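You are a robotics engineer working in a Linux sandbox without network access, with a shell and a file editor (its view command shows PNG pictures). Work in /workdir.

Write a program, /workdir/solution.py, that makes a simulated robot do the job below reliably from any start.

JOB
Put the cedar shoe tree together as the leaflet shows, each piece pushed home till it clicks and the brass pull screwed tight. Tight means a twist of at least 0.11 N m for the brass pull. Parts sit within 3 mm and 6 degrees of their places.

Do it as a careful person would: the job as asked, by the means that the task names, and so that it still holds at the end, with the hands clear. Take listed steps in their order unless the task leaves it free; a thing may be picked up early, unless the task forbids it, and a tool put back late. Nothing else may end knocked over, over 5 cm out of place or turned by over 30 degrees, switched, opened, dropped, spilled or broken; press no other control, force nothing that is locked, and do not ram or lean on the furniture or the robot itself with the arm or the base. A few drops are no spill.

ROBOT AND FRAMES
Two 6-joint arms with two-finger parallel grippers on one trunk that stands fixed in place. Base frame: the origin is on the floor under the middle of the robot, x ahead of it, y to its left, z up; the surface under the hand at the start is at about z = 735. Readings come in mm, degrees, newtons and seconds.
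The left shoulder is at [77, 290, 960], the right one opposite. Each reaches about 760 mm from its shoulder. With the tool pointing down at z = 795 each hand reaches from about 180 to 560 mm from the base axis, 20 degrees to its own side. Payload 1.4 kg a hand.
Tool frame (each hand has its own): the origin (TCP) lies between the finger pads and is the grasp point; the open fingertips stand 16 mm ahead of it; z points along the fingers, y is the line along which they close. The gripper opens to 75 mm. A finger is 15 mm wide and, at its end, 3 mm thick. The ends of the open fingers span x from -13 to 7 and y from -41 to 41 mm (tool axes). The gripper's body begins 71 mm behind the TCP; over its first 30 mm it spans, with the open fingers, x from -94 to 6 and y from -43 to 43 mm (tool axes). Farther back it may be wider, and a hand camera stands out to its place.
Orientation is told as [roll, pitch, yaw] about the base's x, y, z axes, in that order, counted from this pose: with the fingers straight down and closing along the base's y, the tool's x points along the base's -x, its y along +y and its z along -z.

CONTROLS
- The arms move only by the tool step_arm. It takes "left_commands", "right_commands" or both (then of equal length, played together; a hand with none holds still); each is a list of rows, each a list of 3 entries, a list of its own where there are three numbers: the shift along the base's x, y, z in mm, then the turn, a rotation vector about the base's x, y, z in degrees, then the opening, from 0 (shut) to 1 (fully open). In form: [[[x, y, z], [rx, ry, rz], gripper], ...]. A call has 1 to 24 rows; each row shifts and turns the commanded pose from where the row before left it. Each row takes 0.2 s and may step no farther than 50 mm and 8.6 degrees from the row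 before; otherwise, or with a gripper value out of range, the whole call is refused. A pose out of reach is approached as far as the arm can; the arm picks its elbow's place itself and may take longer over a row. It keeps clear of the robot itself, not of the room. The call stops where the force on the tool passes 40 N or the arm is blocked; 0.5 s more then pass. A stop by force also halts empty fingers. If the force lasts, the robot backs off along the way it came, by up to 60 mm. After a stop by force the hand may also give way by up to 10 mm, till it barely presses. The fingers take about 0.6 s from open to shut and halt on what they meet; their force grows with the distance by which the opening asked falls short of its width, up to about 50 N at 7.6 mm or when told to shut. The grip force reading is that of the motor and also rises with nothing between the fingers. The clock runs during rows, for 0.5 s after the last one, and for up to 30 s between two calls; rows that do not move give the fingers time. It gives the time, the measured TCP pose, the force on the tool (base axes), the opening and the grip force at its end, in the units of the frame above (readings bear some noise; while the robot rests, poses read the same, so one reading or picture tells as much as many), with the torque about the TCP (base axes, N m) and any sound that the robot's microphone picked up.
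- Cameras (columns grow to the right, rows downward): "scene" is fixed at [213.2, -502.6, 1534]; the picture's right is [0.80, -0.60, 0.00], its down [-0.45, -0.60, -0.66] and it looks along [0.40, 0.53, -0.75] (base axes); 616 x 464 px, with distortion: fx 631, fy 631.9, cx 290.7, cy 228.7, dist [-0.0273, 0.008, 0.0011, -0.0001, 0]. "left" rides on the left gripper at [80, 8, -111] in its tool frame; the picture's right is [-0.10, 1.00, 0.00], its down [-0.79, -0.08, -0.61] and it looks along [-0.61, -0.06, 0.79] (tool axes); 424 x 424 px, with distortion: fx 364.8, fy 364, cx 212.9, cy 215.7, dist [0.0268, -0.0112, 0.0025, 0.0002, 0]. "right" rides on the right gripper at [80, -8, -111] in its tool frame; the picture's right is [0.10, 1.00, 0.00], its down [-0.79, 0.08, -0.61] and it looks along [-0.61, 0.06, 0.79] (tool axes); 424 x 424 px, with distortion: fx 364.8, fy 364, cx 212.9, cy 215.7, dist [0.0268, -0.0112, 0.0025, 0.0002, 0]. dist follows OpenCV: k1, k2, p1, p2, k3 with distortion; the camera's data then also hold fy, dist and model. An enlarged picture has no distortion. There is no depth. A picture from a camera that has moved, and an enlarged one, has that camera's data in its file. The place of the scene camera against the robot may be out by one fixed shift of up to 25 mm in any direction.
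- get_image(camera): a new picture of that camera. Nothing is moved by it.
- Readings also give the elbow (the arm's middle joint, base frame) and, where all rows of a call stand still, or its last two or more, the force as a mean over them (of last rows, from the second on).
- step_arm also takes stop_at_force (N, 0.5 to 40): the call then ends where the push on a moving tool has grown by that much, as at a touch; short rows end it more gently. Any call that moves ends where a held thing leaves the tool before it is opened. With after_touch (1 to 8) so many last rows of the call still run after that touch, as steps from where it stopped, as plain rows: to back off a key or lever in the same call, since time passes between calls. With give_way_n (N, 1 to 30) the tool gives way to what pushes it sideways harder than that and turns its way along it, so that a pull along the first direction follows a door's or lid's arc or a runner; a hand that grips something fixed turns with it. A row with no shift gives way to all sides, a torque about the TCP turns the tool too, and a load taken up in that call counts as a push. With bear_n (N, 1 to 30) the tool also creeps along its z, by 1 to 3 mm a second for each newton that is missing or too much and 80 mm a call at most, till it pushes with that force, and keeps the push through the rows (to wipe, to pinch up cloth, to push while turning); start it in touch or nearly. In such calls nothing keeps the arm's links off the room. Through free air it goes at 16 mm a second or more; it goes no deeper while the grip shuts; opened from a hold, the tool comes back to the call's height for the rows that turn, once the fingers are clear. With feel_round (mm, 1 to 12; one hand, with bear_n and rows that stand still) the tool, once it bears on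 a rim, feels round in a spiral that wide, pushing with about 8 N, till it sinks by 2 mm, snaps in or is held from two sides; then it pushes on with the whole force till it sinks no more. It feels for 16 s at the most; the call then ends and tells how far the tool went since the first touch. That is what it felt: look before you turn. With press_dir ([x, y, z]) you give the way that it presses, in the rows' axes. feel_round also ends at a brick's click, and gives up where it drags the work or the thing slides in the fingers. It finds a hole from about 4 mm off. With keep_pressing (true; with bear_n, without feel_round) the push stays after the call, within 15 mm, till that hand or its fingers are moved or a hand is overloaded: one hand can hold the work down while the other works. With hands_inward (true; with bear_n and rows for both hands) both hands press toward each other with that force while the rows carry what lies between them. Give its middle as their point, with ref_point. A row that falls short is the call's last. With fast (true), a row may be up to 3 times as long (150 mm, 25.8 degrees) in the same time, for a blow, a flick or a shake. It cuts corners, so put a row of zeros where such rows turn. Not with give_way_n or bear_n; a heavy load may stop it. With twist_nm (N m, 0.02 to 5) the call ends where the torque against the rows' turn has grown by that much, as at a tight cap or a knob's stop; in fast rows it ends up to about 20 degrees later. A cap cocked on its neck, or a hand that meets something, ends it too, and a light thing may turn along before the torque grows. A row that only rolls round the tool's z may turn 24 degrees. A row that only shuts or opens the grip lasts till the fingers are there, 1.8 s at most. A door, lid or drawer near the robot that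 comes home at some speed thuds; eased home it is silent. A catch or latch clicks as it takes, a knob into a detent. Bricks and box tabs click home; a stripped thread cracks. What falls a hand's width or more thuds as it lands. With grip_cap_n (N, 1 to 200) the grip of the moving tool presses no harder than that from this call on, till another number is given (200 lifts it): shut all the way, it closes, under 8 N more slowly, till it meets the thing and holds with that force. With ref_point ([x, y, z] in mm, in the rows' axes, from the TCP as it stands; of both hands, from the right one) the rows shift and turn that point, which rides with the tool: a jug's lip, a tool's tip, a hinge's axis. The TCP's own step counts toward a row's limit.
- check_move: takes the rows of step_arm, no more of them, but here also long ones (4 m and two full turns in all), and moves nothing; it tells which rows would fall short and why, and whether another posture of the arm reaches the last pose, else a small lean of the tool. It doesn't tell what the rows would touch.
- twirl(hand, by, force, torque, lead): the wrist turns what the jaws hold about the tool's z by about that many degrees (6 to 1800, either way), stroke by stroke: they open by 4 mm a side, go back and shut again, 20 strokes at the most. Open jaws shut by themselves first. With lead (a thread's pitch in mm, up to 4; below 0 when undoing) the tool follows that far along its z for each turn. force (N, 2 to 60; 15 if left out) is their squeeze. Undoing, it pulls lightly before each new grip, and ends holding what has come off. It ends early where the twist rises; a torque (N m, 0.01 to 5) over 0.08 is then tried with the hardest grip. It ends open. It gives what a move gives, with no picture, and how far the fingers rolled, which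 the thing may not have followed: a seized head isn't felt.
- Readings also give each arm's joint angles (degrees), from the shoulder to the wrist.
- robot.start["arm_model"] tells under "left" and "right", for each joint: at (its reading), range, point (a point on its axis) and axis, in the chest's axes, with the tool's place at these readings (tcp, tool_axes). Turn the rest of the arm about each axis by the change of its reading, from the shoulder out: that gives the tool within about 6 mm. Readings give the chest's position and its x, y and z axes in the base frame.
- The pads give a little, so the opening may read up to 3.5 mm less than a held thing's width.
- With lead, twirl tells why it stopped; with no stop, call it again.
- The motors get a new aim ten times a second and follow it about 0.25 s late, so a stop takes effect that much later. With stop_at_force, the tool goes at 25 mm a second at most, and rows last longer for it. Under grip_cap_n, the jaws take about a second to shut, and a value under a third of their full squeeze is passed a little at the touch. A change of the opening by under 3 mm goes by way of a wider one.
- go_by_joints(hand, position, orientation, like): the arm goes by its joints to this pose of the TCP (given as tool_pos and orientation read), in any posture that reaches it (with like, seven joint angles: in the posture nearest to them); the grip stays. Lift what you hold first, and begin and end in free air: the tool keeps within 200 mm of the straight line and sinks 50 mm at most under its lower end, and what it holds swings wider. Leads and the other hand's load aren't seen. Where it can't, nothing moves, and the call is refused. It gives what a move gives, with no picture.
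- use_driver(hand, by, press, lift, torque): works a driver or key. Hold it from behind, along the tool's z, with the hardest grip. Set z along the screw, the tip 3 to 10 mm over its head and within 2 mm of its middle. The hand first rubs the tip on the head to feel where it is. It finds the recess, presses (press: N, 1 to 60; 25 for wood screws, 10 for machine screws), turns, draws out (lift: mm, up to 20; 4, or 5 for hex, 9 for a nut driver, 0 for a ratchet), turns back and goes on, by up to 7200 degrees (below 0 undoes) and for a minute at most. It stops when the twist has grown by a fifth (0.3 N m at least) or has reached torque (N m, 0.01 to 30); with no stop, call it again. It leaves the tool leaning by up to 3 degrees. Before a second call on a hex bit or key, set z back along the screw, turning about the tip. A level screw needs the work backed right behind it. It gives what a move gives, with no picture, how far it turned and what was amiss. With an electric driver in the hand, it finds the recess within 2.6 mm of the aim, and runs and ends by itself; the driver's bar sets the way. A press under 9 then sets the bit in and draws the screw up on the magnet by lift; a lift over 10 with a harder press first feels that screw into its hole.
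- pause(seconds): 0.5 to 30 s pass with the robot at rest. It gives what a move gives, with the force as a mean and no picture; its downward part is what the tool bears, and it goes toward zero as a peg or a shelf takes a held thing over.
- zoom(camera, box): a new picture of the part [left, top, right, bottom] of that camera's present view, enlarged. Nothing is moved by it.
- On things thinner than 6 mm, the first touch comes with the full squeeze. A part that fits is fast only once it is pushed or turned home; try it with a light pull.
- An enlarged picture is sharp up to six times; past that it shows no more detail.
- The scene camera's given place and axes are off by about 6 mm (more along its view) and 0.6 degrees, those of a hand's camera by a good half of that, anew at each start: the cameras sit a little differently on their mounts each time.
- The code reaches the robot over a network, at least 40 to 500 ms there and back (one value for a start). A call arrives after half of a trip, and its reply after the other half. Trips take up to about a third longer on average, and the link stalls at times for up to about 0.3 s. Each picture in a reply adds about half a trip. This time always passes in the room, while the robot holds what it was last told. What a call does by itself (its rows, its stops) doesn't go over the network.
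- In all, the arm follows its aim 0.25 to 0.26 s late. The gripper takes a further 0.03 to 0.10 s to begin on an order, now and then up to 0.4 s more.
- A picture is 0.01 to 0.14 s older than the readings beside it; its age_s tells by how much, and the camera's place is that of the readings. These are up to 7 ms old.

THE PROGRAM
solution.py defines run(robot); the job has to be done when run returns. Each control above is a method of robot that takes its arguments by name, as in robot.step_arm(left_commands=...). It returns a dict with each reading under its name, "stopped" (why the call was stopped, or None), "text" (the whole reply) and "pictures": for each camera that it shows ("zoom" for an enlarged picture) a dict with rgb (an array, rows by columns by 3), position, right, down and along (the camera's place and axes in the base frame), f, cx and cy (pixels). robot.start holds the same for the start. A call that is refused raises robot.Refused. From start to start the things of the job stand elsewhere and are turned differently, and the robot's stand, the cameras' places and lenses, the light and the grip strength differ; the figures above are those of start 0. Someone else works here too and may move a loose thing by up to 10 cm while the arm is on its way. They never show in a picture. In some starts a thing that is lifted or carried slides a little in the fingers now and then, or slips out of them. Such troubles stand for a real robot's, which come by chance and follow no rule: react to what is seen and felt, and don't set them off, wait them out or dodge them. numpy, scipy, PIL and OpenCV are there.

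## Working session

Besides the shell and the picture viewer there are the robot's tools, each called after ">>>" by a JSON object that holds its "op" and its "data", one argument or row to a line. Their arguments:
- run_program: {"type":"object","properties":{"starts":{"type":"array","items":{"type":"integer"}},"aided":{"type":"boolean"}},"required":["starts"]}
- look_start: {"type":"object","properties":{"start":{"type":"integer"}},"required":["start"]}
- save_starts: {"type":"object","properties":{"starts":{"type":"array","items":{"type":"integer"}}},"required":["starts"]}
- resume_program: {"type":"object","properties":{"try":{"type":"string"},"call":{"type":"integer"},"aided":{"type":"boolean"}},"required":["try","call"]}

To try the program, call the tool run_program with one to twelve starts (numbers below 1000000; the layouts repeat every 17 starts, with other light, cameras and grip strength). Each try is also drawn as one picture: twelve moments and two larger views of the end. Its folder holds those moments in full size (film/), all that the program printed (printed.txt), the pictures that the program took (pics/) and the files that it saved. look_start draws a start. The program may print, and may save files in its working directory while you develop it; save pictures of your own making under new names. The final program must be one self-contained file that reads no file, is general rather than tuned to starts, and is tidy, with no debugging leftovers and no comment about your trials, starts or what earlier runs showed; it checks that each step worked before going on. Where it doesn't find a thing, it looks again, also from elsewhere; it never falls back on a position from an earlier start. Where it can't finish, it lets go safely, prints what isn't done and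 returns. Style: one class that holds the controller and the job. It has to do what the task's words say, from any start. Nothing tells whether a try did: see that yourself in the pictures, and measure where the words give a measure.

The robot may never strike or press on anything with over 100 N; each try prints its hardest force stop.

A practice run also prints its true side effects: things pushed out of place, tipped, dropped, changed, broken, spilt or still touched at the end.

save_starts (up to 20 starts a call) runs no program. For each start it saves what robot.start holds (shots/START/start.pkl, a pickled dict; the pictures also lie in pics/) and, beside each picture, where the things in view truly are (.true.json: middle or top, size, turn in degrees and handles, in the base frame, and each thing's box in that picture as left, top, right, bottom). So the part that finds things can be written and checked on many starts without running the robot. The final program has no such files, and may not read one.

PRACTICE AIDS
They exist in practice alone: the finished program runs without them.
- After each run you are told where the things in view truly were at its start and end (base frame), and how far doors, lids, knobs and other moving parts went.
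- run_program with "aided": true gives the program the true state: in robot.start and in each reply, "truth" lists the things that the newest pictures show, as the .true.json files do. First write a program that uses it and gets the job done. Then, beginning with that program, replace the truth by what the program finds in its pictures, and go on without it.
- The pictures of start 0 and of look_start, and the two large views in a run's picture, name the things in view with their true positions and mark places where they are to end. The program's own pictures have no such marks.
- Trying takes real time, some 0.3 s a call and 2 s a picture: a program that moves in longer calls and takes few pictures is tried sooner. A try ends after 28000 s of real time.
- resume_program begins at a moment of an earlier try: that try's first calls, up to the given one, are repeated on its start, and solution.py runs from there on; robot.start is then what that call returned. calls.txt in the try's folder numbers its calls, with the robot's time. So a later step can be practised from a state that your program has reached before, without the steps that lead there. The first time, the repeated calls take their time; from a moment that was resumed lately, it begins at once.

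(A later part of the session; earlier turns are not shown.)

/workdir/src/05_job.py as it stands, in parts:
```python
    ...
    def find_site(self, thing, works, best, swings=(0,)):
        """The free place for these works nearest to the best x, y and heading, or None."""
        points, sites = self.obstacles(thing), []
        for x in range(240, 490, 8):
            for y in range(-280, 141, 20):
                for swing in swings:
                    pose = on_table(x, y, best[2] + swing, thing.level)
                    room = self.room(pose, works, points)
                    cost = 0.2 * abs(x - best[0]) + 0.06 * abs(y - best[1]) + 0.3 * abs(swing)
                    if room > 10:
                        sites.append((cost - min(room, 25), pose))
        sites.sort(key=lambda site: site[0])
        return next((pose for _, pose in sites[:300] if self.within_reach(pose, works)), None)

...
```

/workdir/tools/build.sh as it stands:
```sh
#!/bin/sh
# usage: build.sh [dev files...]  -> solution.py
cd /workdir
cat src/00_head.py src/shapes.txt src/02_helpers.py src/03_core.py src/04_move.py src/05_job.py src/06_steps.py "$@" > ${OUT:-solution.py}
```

View /workdir/scratch/a.png

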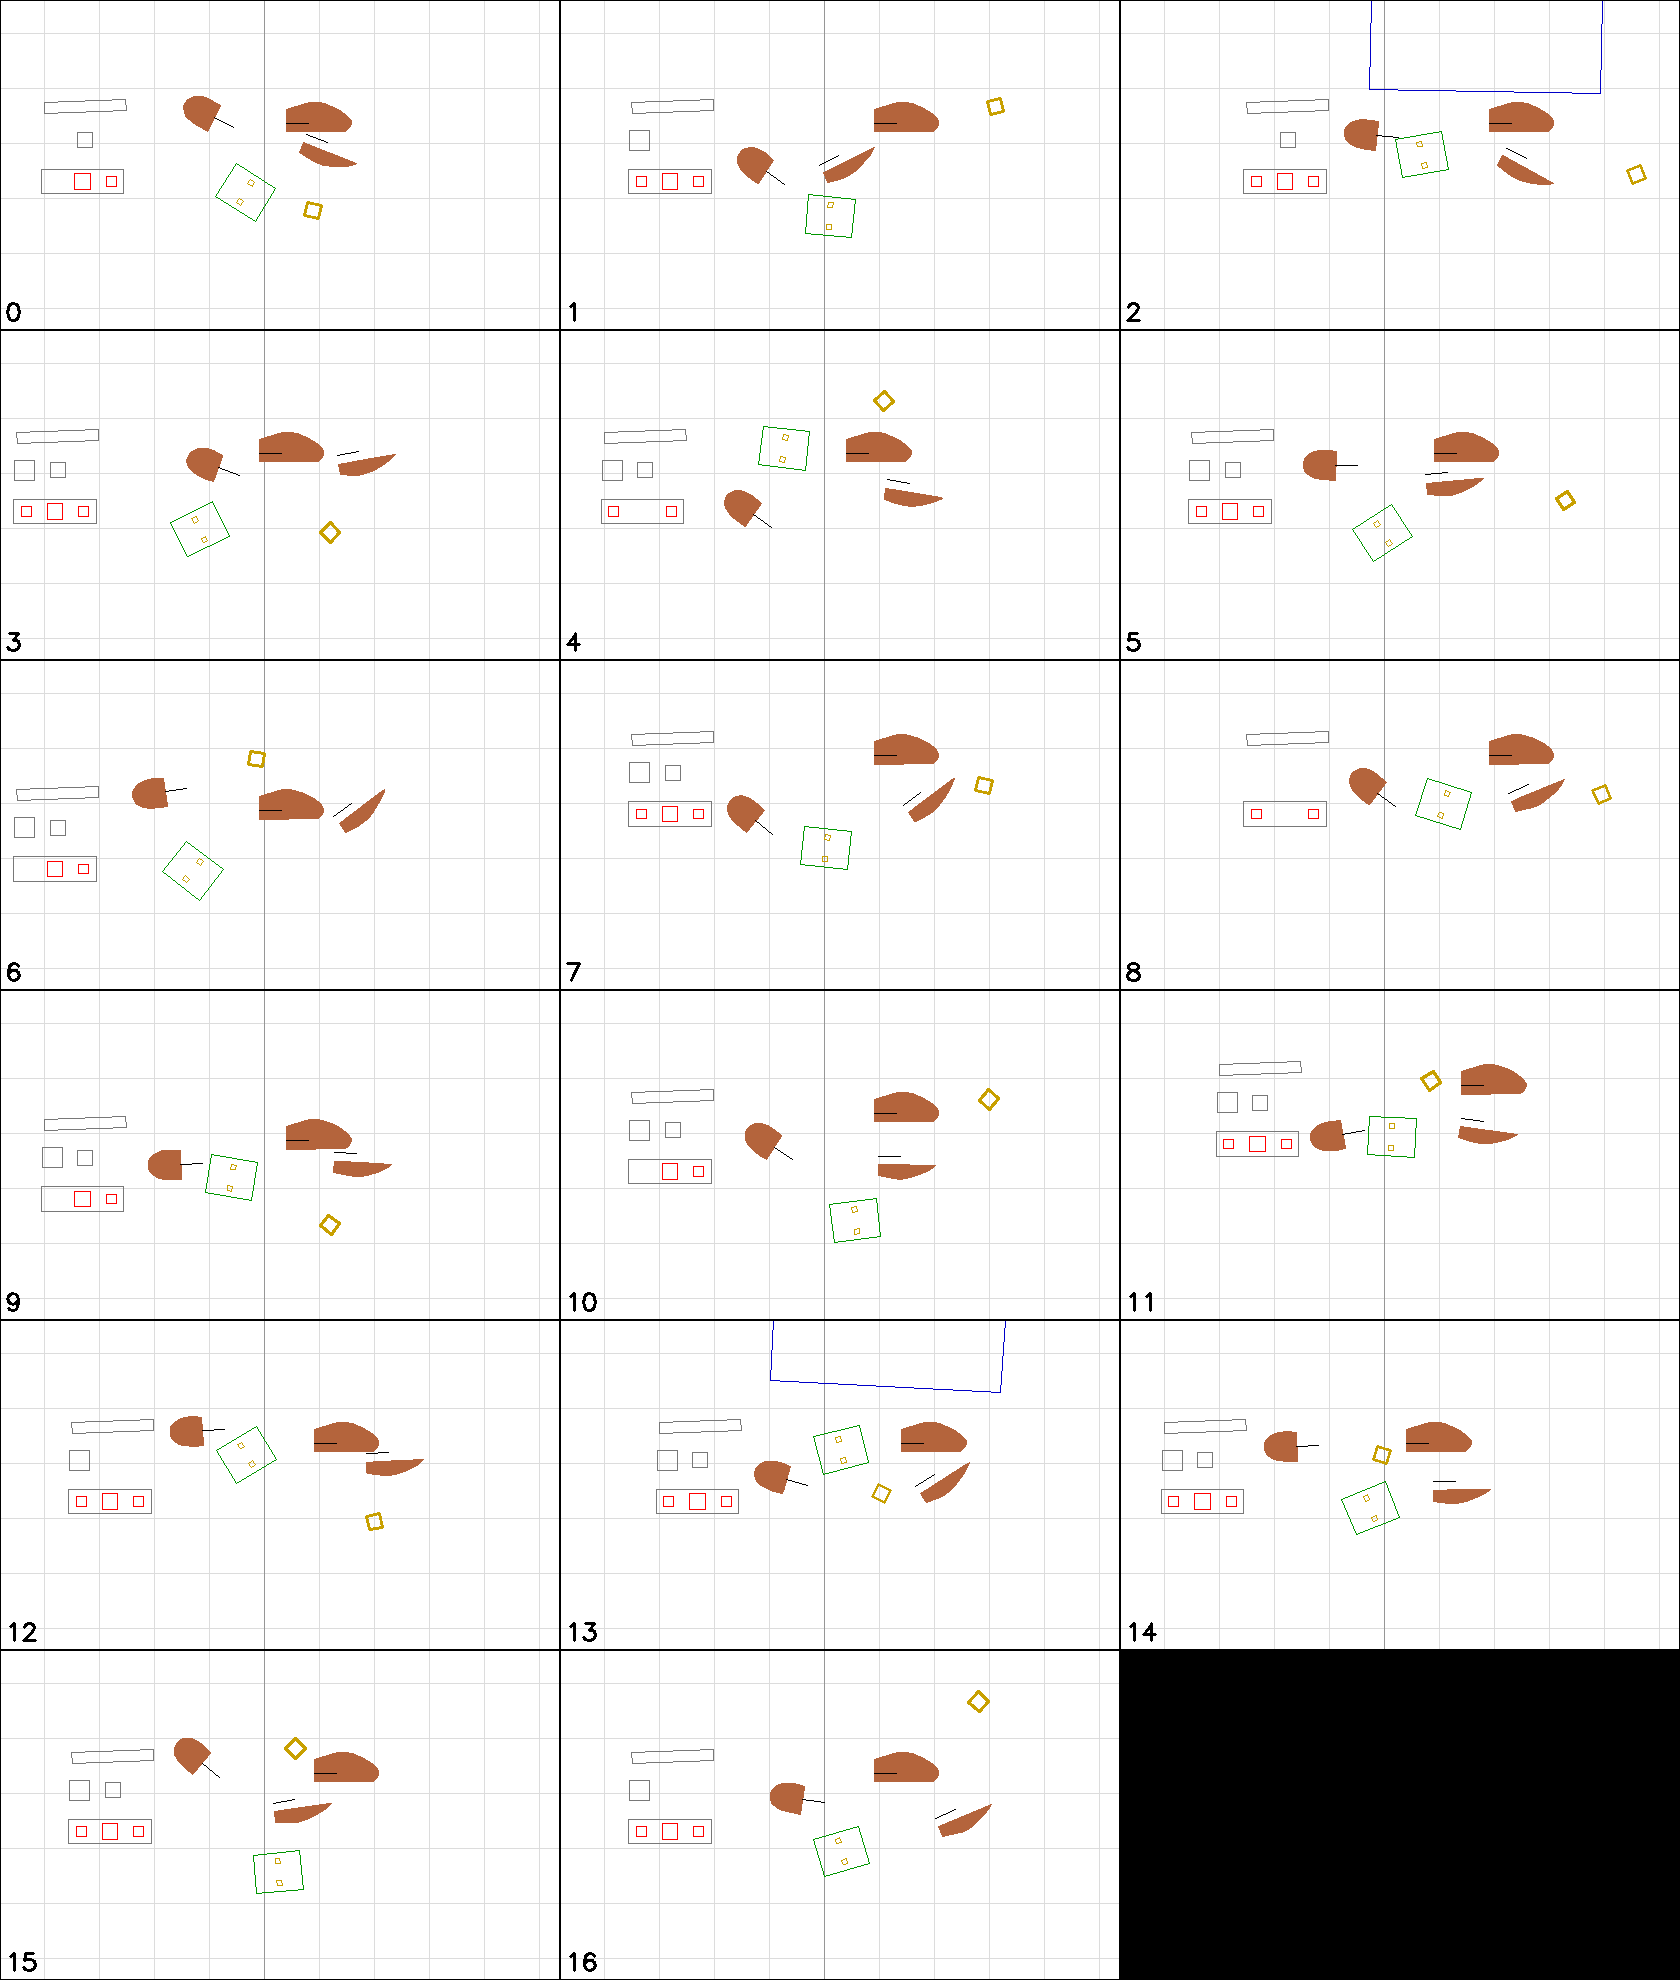

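```bash
cd /workdir; sed -i 's/range(-280, 141, 20)/range(-280, int(best[1]) + 141, 20)/' src/05_job.py; tools/build.sh src/dev.py src/xf.py
```

```text
(no output)
```

>>> {"op": "run_program", "data": {
  "starts": [2,3],
  "aided": true
}}

```text
start 2: the program ran to its end; ended at 710 s after 465 calls; force stops 0; side effects: none; picture: runs/024_start2/film.png
truly, at the start (base frame, mm): cedar toe block middle [549.0, -249.0, 761.0], turned -168.0 degrees; cedar side wing middle [442.0, -255.0, 759.0], turned -78.0 degrees; brass tube middle [459.0, -73.0, 753.0], turned -170.0 degrees; brass tube middle [498.0, -65.0, 753.0], turned -170.0 degrees; cedar heel block middle [518.0, 44.0, 760.0], turned 18.0 degrees; brass pull middle [443.0, -459.0, 749.0], turned -68.0 degrees; pivot pin middle [430.0, 128.0, 759.0], turned 180.0 degrees; last pin middle [430.0, 180.0, 773.0], turned 180.0 degrees; pin block middle [430.0, 180.0, 749.0], turned -90.0 degrees; pivot pin middle [430.0, 232.0, 759.0], turned 180.0 degrees; tube rest middle [479.0, -69.0, 744.0], turned -80.0 degrees; knurled nut middle [505.0, 175.0, 744.0], turned 180.0 degrees; tie bar middle [567.0, 175.0, 740.0], turned -88.0 degrees; shoe tree leaflet middle [690.0, -186.0, 868.0], turned -91.0 degrees
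truly, at the end (base frame, mm): cedar toe block middle [315.0, -149.0, 761.0], turned -165.0 degrees; cedar side wing middle [274.0, -138.0, 759.0], turned -159.0 degrees; brass tube middle [314.0, -54.0, 771.0], turned -6.0 degrees; cedar heel block middle [317.0, 11.0, 760.0], turned -11.0 degrees; brass pull middle [361.0, -218.0, 746.0], turned 48.0 degrees; pivot pin middle [430.0, 232.0, 759.0], turned 180.0 degrees; last pin middle [430.0, 180.0, 773.0], turned 180.0 degrees; pin block middle [430.0, 180.0, 749.0], turned -90.0 degrees; pivot pin middle [430.0, 128.0, 759.0], turned 180.0 degrees; height ring middle [505.0, 235.0, 741.0], turned 180.0 degrees; knurled nut middle [505.0, 175.0, 744.0], turned 180.0 degrees; tie bar middle [567.0, 175.0, 740.0], turned -88.0 degrees; tube rest middle [478.0, -69.0, 744.0], turned -80.0 degrees; shoe tree leaflet middle [690.0, -186.0, 868.0], turned -91.0 degrees
 0.9 -0.2  0.   0.2]
[435] track left toe block: True q=[0.94] shown=0.52 n=267 [ 0.4 -2.2 -0.2 -0.1  0.  -0.1] vs truth [-9.2  2.3  0. ] 
[436] move left to [298.6 300.  940.9] miss [-1.9  0.5  0.   0.2  0.6 -0.2]
[437] move right to [ 293.9 -300.   959.9] miss [ 0.5 -1.4  0.8  0.  -0.3 -0.2]
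[438] track right toe block: True q=[0.82] shown=0.16 n=122 [ 2.2 -4.3 -2.5 -0.4 -0.2 -0. ] vs truth [-10.5   1.9   0. ] 
[439] move left to [341.2 271.2 974.1] miss [ 0.1  0.4 -0.5  0.  -0.1  0. ]
Trouble with the brass pull: the brass pull is not to be found.
[440] RECOVER
[441] move left to [298.6 300.  940.9] miss [-0.4  0.2  0.7  0.1 -0.2 -0.1]
[442] move right to [ 342.2 -221.3  984.9] miss [-1.1  0.   0.5 -0.1 -0.1  0.1]
[443] track right toe block: True q=[0.88] shown=0.10 n=83 [-2.1  3.3  1.   0.4  0.2 -0.3] vs truth [-10.6   2.    0. ] 
[444] move left to [318.4 157.9 986.8] miss [ 1.3  0.2 -0.8  0.2  0.2  0. ]
[445] track left toe block: True q=[0.93] shown=0.36 n=206 [-0.7  2.3 -0.1  0.1  0.   0.2] vs truth [-10.7   2.    0. ] 
[446] move left to [298.6 300.  940.9] miss [-2.6  0.8  0.2  0.2 -0.  -0.1]
[447] move right to [ 342.6 -367.3  982. ] miss [-2.6 -0.6 -0.1  0.  -0.1 -0.2]
[449] move right to [ 340.3 -167.8 1008.9] miss [-0.1  1.2  0.9 -0.1  0.1  0.2]
[451] move right to [ 370.2 -294.8 1009.5] miss [ 3.  -1.8  0.8 -0.1 -0.3 -0.1]
[453] move left to [ 352.5  214.  1000.3] miss [-0.3 -1.2  1.1 -0.  -0.  -0. ]
[455] move right to [ 288.2 -138.1  971.7] miss [-1.   1.7 -0.2  0.2  0.  -0.1]
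[456] track right toe block: True q=[0.92] shown=0.43 n=310 [-1.2  0.3  0.7 -0.   0.3  0.4] vs truth [-10.3   1.8   0. ] 
[457] move right to [ 298.6 -300.   940.9] miss [-0.3 -0.2  0.4 -0.   0.3 -0.1]
[458] move left to [279.4 124.6 972.5] miss [ 0.4 -0.3  0.5 -0.  -0.   0.3]
[459] track left toe block: True q=[0.95] shown=0.53 n=273 [ 0.3 -2.1  0.1 -0.1  0.  -0.1] vs truth [-10.3   1.8   0. ] 
[460] move left to [298.6 300.  940.9] miss [-1.2 -0.9 -0.7 -0.1  0.1 -0.1]
[461] move right to [ 293.9 -300.   959.9] miss [-0.4  0.1  0.8  0.1 -0.2  0.1]
[462] track right toe block: True q=[0.84, 0.81] shown=0.16 n=124 [ 0.9 -5.2 -2.  -0.6 -0.1 -0. ] vs truth [-10.6   2.    0. ] 
[463] move left to [341.2 271.2 974.1] miss [ 1.3 -0.9 -1.9 -0.3 -0.   0.1]
Trouble with the brass pull: the brass pull is not to be found.
[464] RECOVER
[465] move left to [298.6 300.  940.9] miss [-0.   1.1  0.   0.  -0.1 -0. ]
[465] RECOVER
Not fitted: brass pull.
[465] CHECKPOINT end t 709.5

start 3: the program ran to its end; ended at 125 s after 83 calls; force stops 0; side effects: none; picture: runs/024_start3/film.png
truly, at the start (base frame, mm): cedar toe block middle [549.0, -49.0, 761.0], turned -168.0 degrees; cedar side wing middle [513.0, -188.0, 759.0], turned -40.0 degrees; brass tube middle [379.0, 108.0, 753.0], turned -154.0 degrees; brass tube middle [415.0, 125.0, 753.0], turned -154.0 degrees; cedar heel block middle [521.0, 112.0, 760.0], turned 4.0 degrees; brass pull middle [392.0, -120.0, 749.0], turned 135.0 degrees; tube rest middle [398.0, 117.0, 744.0], turned -64.0 degrees; pivot pin middle [430.0, 328.0, 759.0], turned 180.0 degrees; last pin middle [430.0, 380.0, 773.0], turned 180.0 degrees; pin block middle [430.0, 380.0, 749.0], turned -90.0 degrees; pivot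 pin middle [430.0, 432.0, 759.0], turned 180.0 degrees; knurled nut middle [505.0, 375.0, 744.0], turned 180.0 degrees; tie bar middle [567.0, 375.0, 740.0], turned -88.0 degrees; height ring middle [505.0, 435.0, 741.0], turned 180.0 degrees
truly, at the end (base frame, mm): cedar toe block middle [318.0, -163.0, 761.0], turned -168.0 degrees; cedar side wing middle [275.0, -157.0, 759.0], turned -84.0 degrees; brass tube middle [379.0, 108.0, 753.0], turned -154.0 degrees; brass tube middle [415.0, 125.0, 753.0], turned -154.0 degrees; cedar heel block middle [521.0, 112.0, 760.0], turned 4.0 degrees; brass pull middle [392.0, -120.0, 749.0], turned 135.0 degrees; pivot pin middle [430.0, 328.0, 759.0], turned 180.0 degrees; last pin middle [430.0, 380.0, 773.0], turned 180.0 degrees; pin block middle [430.0, 380.0, 749.0], turned -90.0 degrees; pivot pin middle [430.0, 432.0, 759.0], turned 180.0 degrees; tube rest middle [398.0, 117.0, 744.0], turned -64.0 degrees; knurled nut middle [505.0, 375.0, 744.0], turned 180.0 degrees; height ring middle [505.0, 435.0, 741.0], turned 180.0 degrees; tie bar middle [567.0, 375.0, 740.0], turned -88.0 degrees
  0.3 -0.1]
[72] track left toe block: True q=[1.0] shown=0.22 n=27 [-0.1 -0.  -0.1  0.   0.  -0.1] vs truth [-1.3  4.7  0. ] 
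[72] track left heel block: True q=[1.0] shown=0.97 n=116 [ 0.1 -0.1 -0.5 -0.  -0.1 -0. ] vs truth [-0.4  6.8  0. ] 
[72] track left first tube: True q=[0.98] shown=1.00 n=123 [ 0.1 -0.   0.1  0.  -0.  -0.1] 
[72] track left second tube: True q=[0.91] shown=0.85 n=110 [ 0.2 -0.  -0.   0.  -0.  -0. ] 
[72] track left brass pull: True q=[0.96] shown=0.68 n=41 [ 0.2  0.1 -0.1  0.   0.   0. ] 
[73] move left to [298.6 300.  940.9] miss [-0.3  0.9 -1.   0.3  0.1  0.1]
[74] move right to [ 342.5 -367.3  982. ] miss [-0.2 -0.5  0.9 -0.   0.1 -0.2]
[76] move right to [ 340.2 -167.8 1008.9] miss [ 0.8 -0.2 -0.1 -0.  -0.  -0. ]
[77] track right heel block: True q=[0.99] shown=0.97 n=91 [-1.5  0.3  1.4  0.1  0.1  0. ] vs truth [-0.2  6.6  0. ] 
[77] track right first tube: True q=[0.99] shown=0.62 n=58 [-0.3  0.3  0.  -0.   0.1 -0.1] 
[77] track right second tube: False q=[0.6] shown=0.42 n=42  
[77] detect right second tube: False  
[78] move right to [ 370.1 -294.8 1009.6] miss [ 0.7 -1.   0.  -0.1 -0.2 -0.2]
[80] move left to [ 352.5  214.  1000.3] miss [-1.7 -2.2 -0.2  0.1  0.  -0.1]
[81] detect left side wing: True (array([738.5, -36.7, 735. ]), -59) vs truth [466.1  62.5   0. ] 
[81] track left heel block: True q=[0.99] shown=0.97 n=118 [-0.  -2.1 -2.2 -0.2 -0.  -0.1] vs truth [-0.7  6.9  0. ] 
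[81] track left first tube: True q=[0.94] shown=0.65 n=80 [ 0.4  0.   0.1 -0.  -0.   0. ] 
[81] track left second tube: True q=[0.81] shown=0.34 n=46 [-0.   0.  -0.1  0.  -0.  -0. ] 
[81] wing misfit [-51.1 444.7   0.    0.    0.   29.8]
[81] PICK right side wing
[82] move left to [298.6 300.  940.9] miss [ 0.  -0.5 -2.   0.   0.1  0. ]
Trouble with the side wing: the side wing is out of reach.
[82] RECOVER
[83] move right to [ 298.6 -300.   940.9] miss [-2.2  0.1 -2.  -0.1  0.4  0.1]
[83] wing misfit [-51.1 444.7   0.    0.    0.   29.8]
[83] PICK right side wing
Trouble with the side wing: the side wing is out of reach.
[83] RECOVER
[83] wing misfit [-51.1 444.7   0.    0.    0.   29.8]
[83] PICK right side wing
Trouble with the side wing: the side wing is out of reach.
[83] RECOVER
[83] wing misfit [-51.1 444.7   0.    0.    0.   29.8]
[83] PICK right side wing
Trouble with the side wing: the side wing is out of reach.
[83] RECOVER
[83] RECOVER
Not fitted: side wing, first tube, second tube, heel block, brass pull.
[83] CHECKPOINT end t 125.3
```

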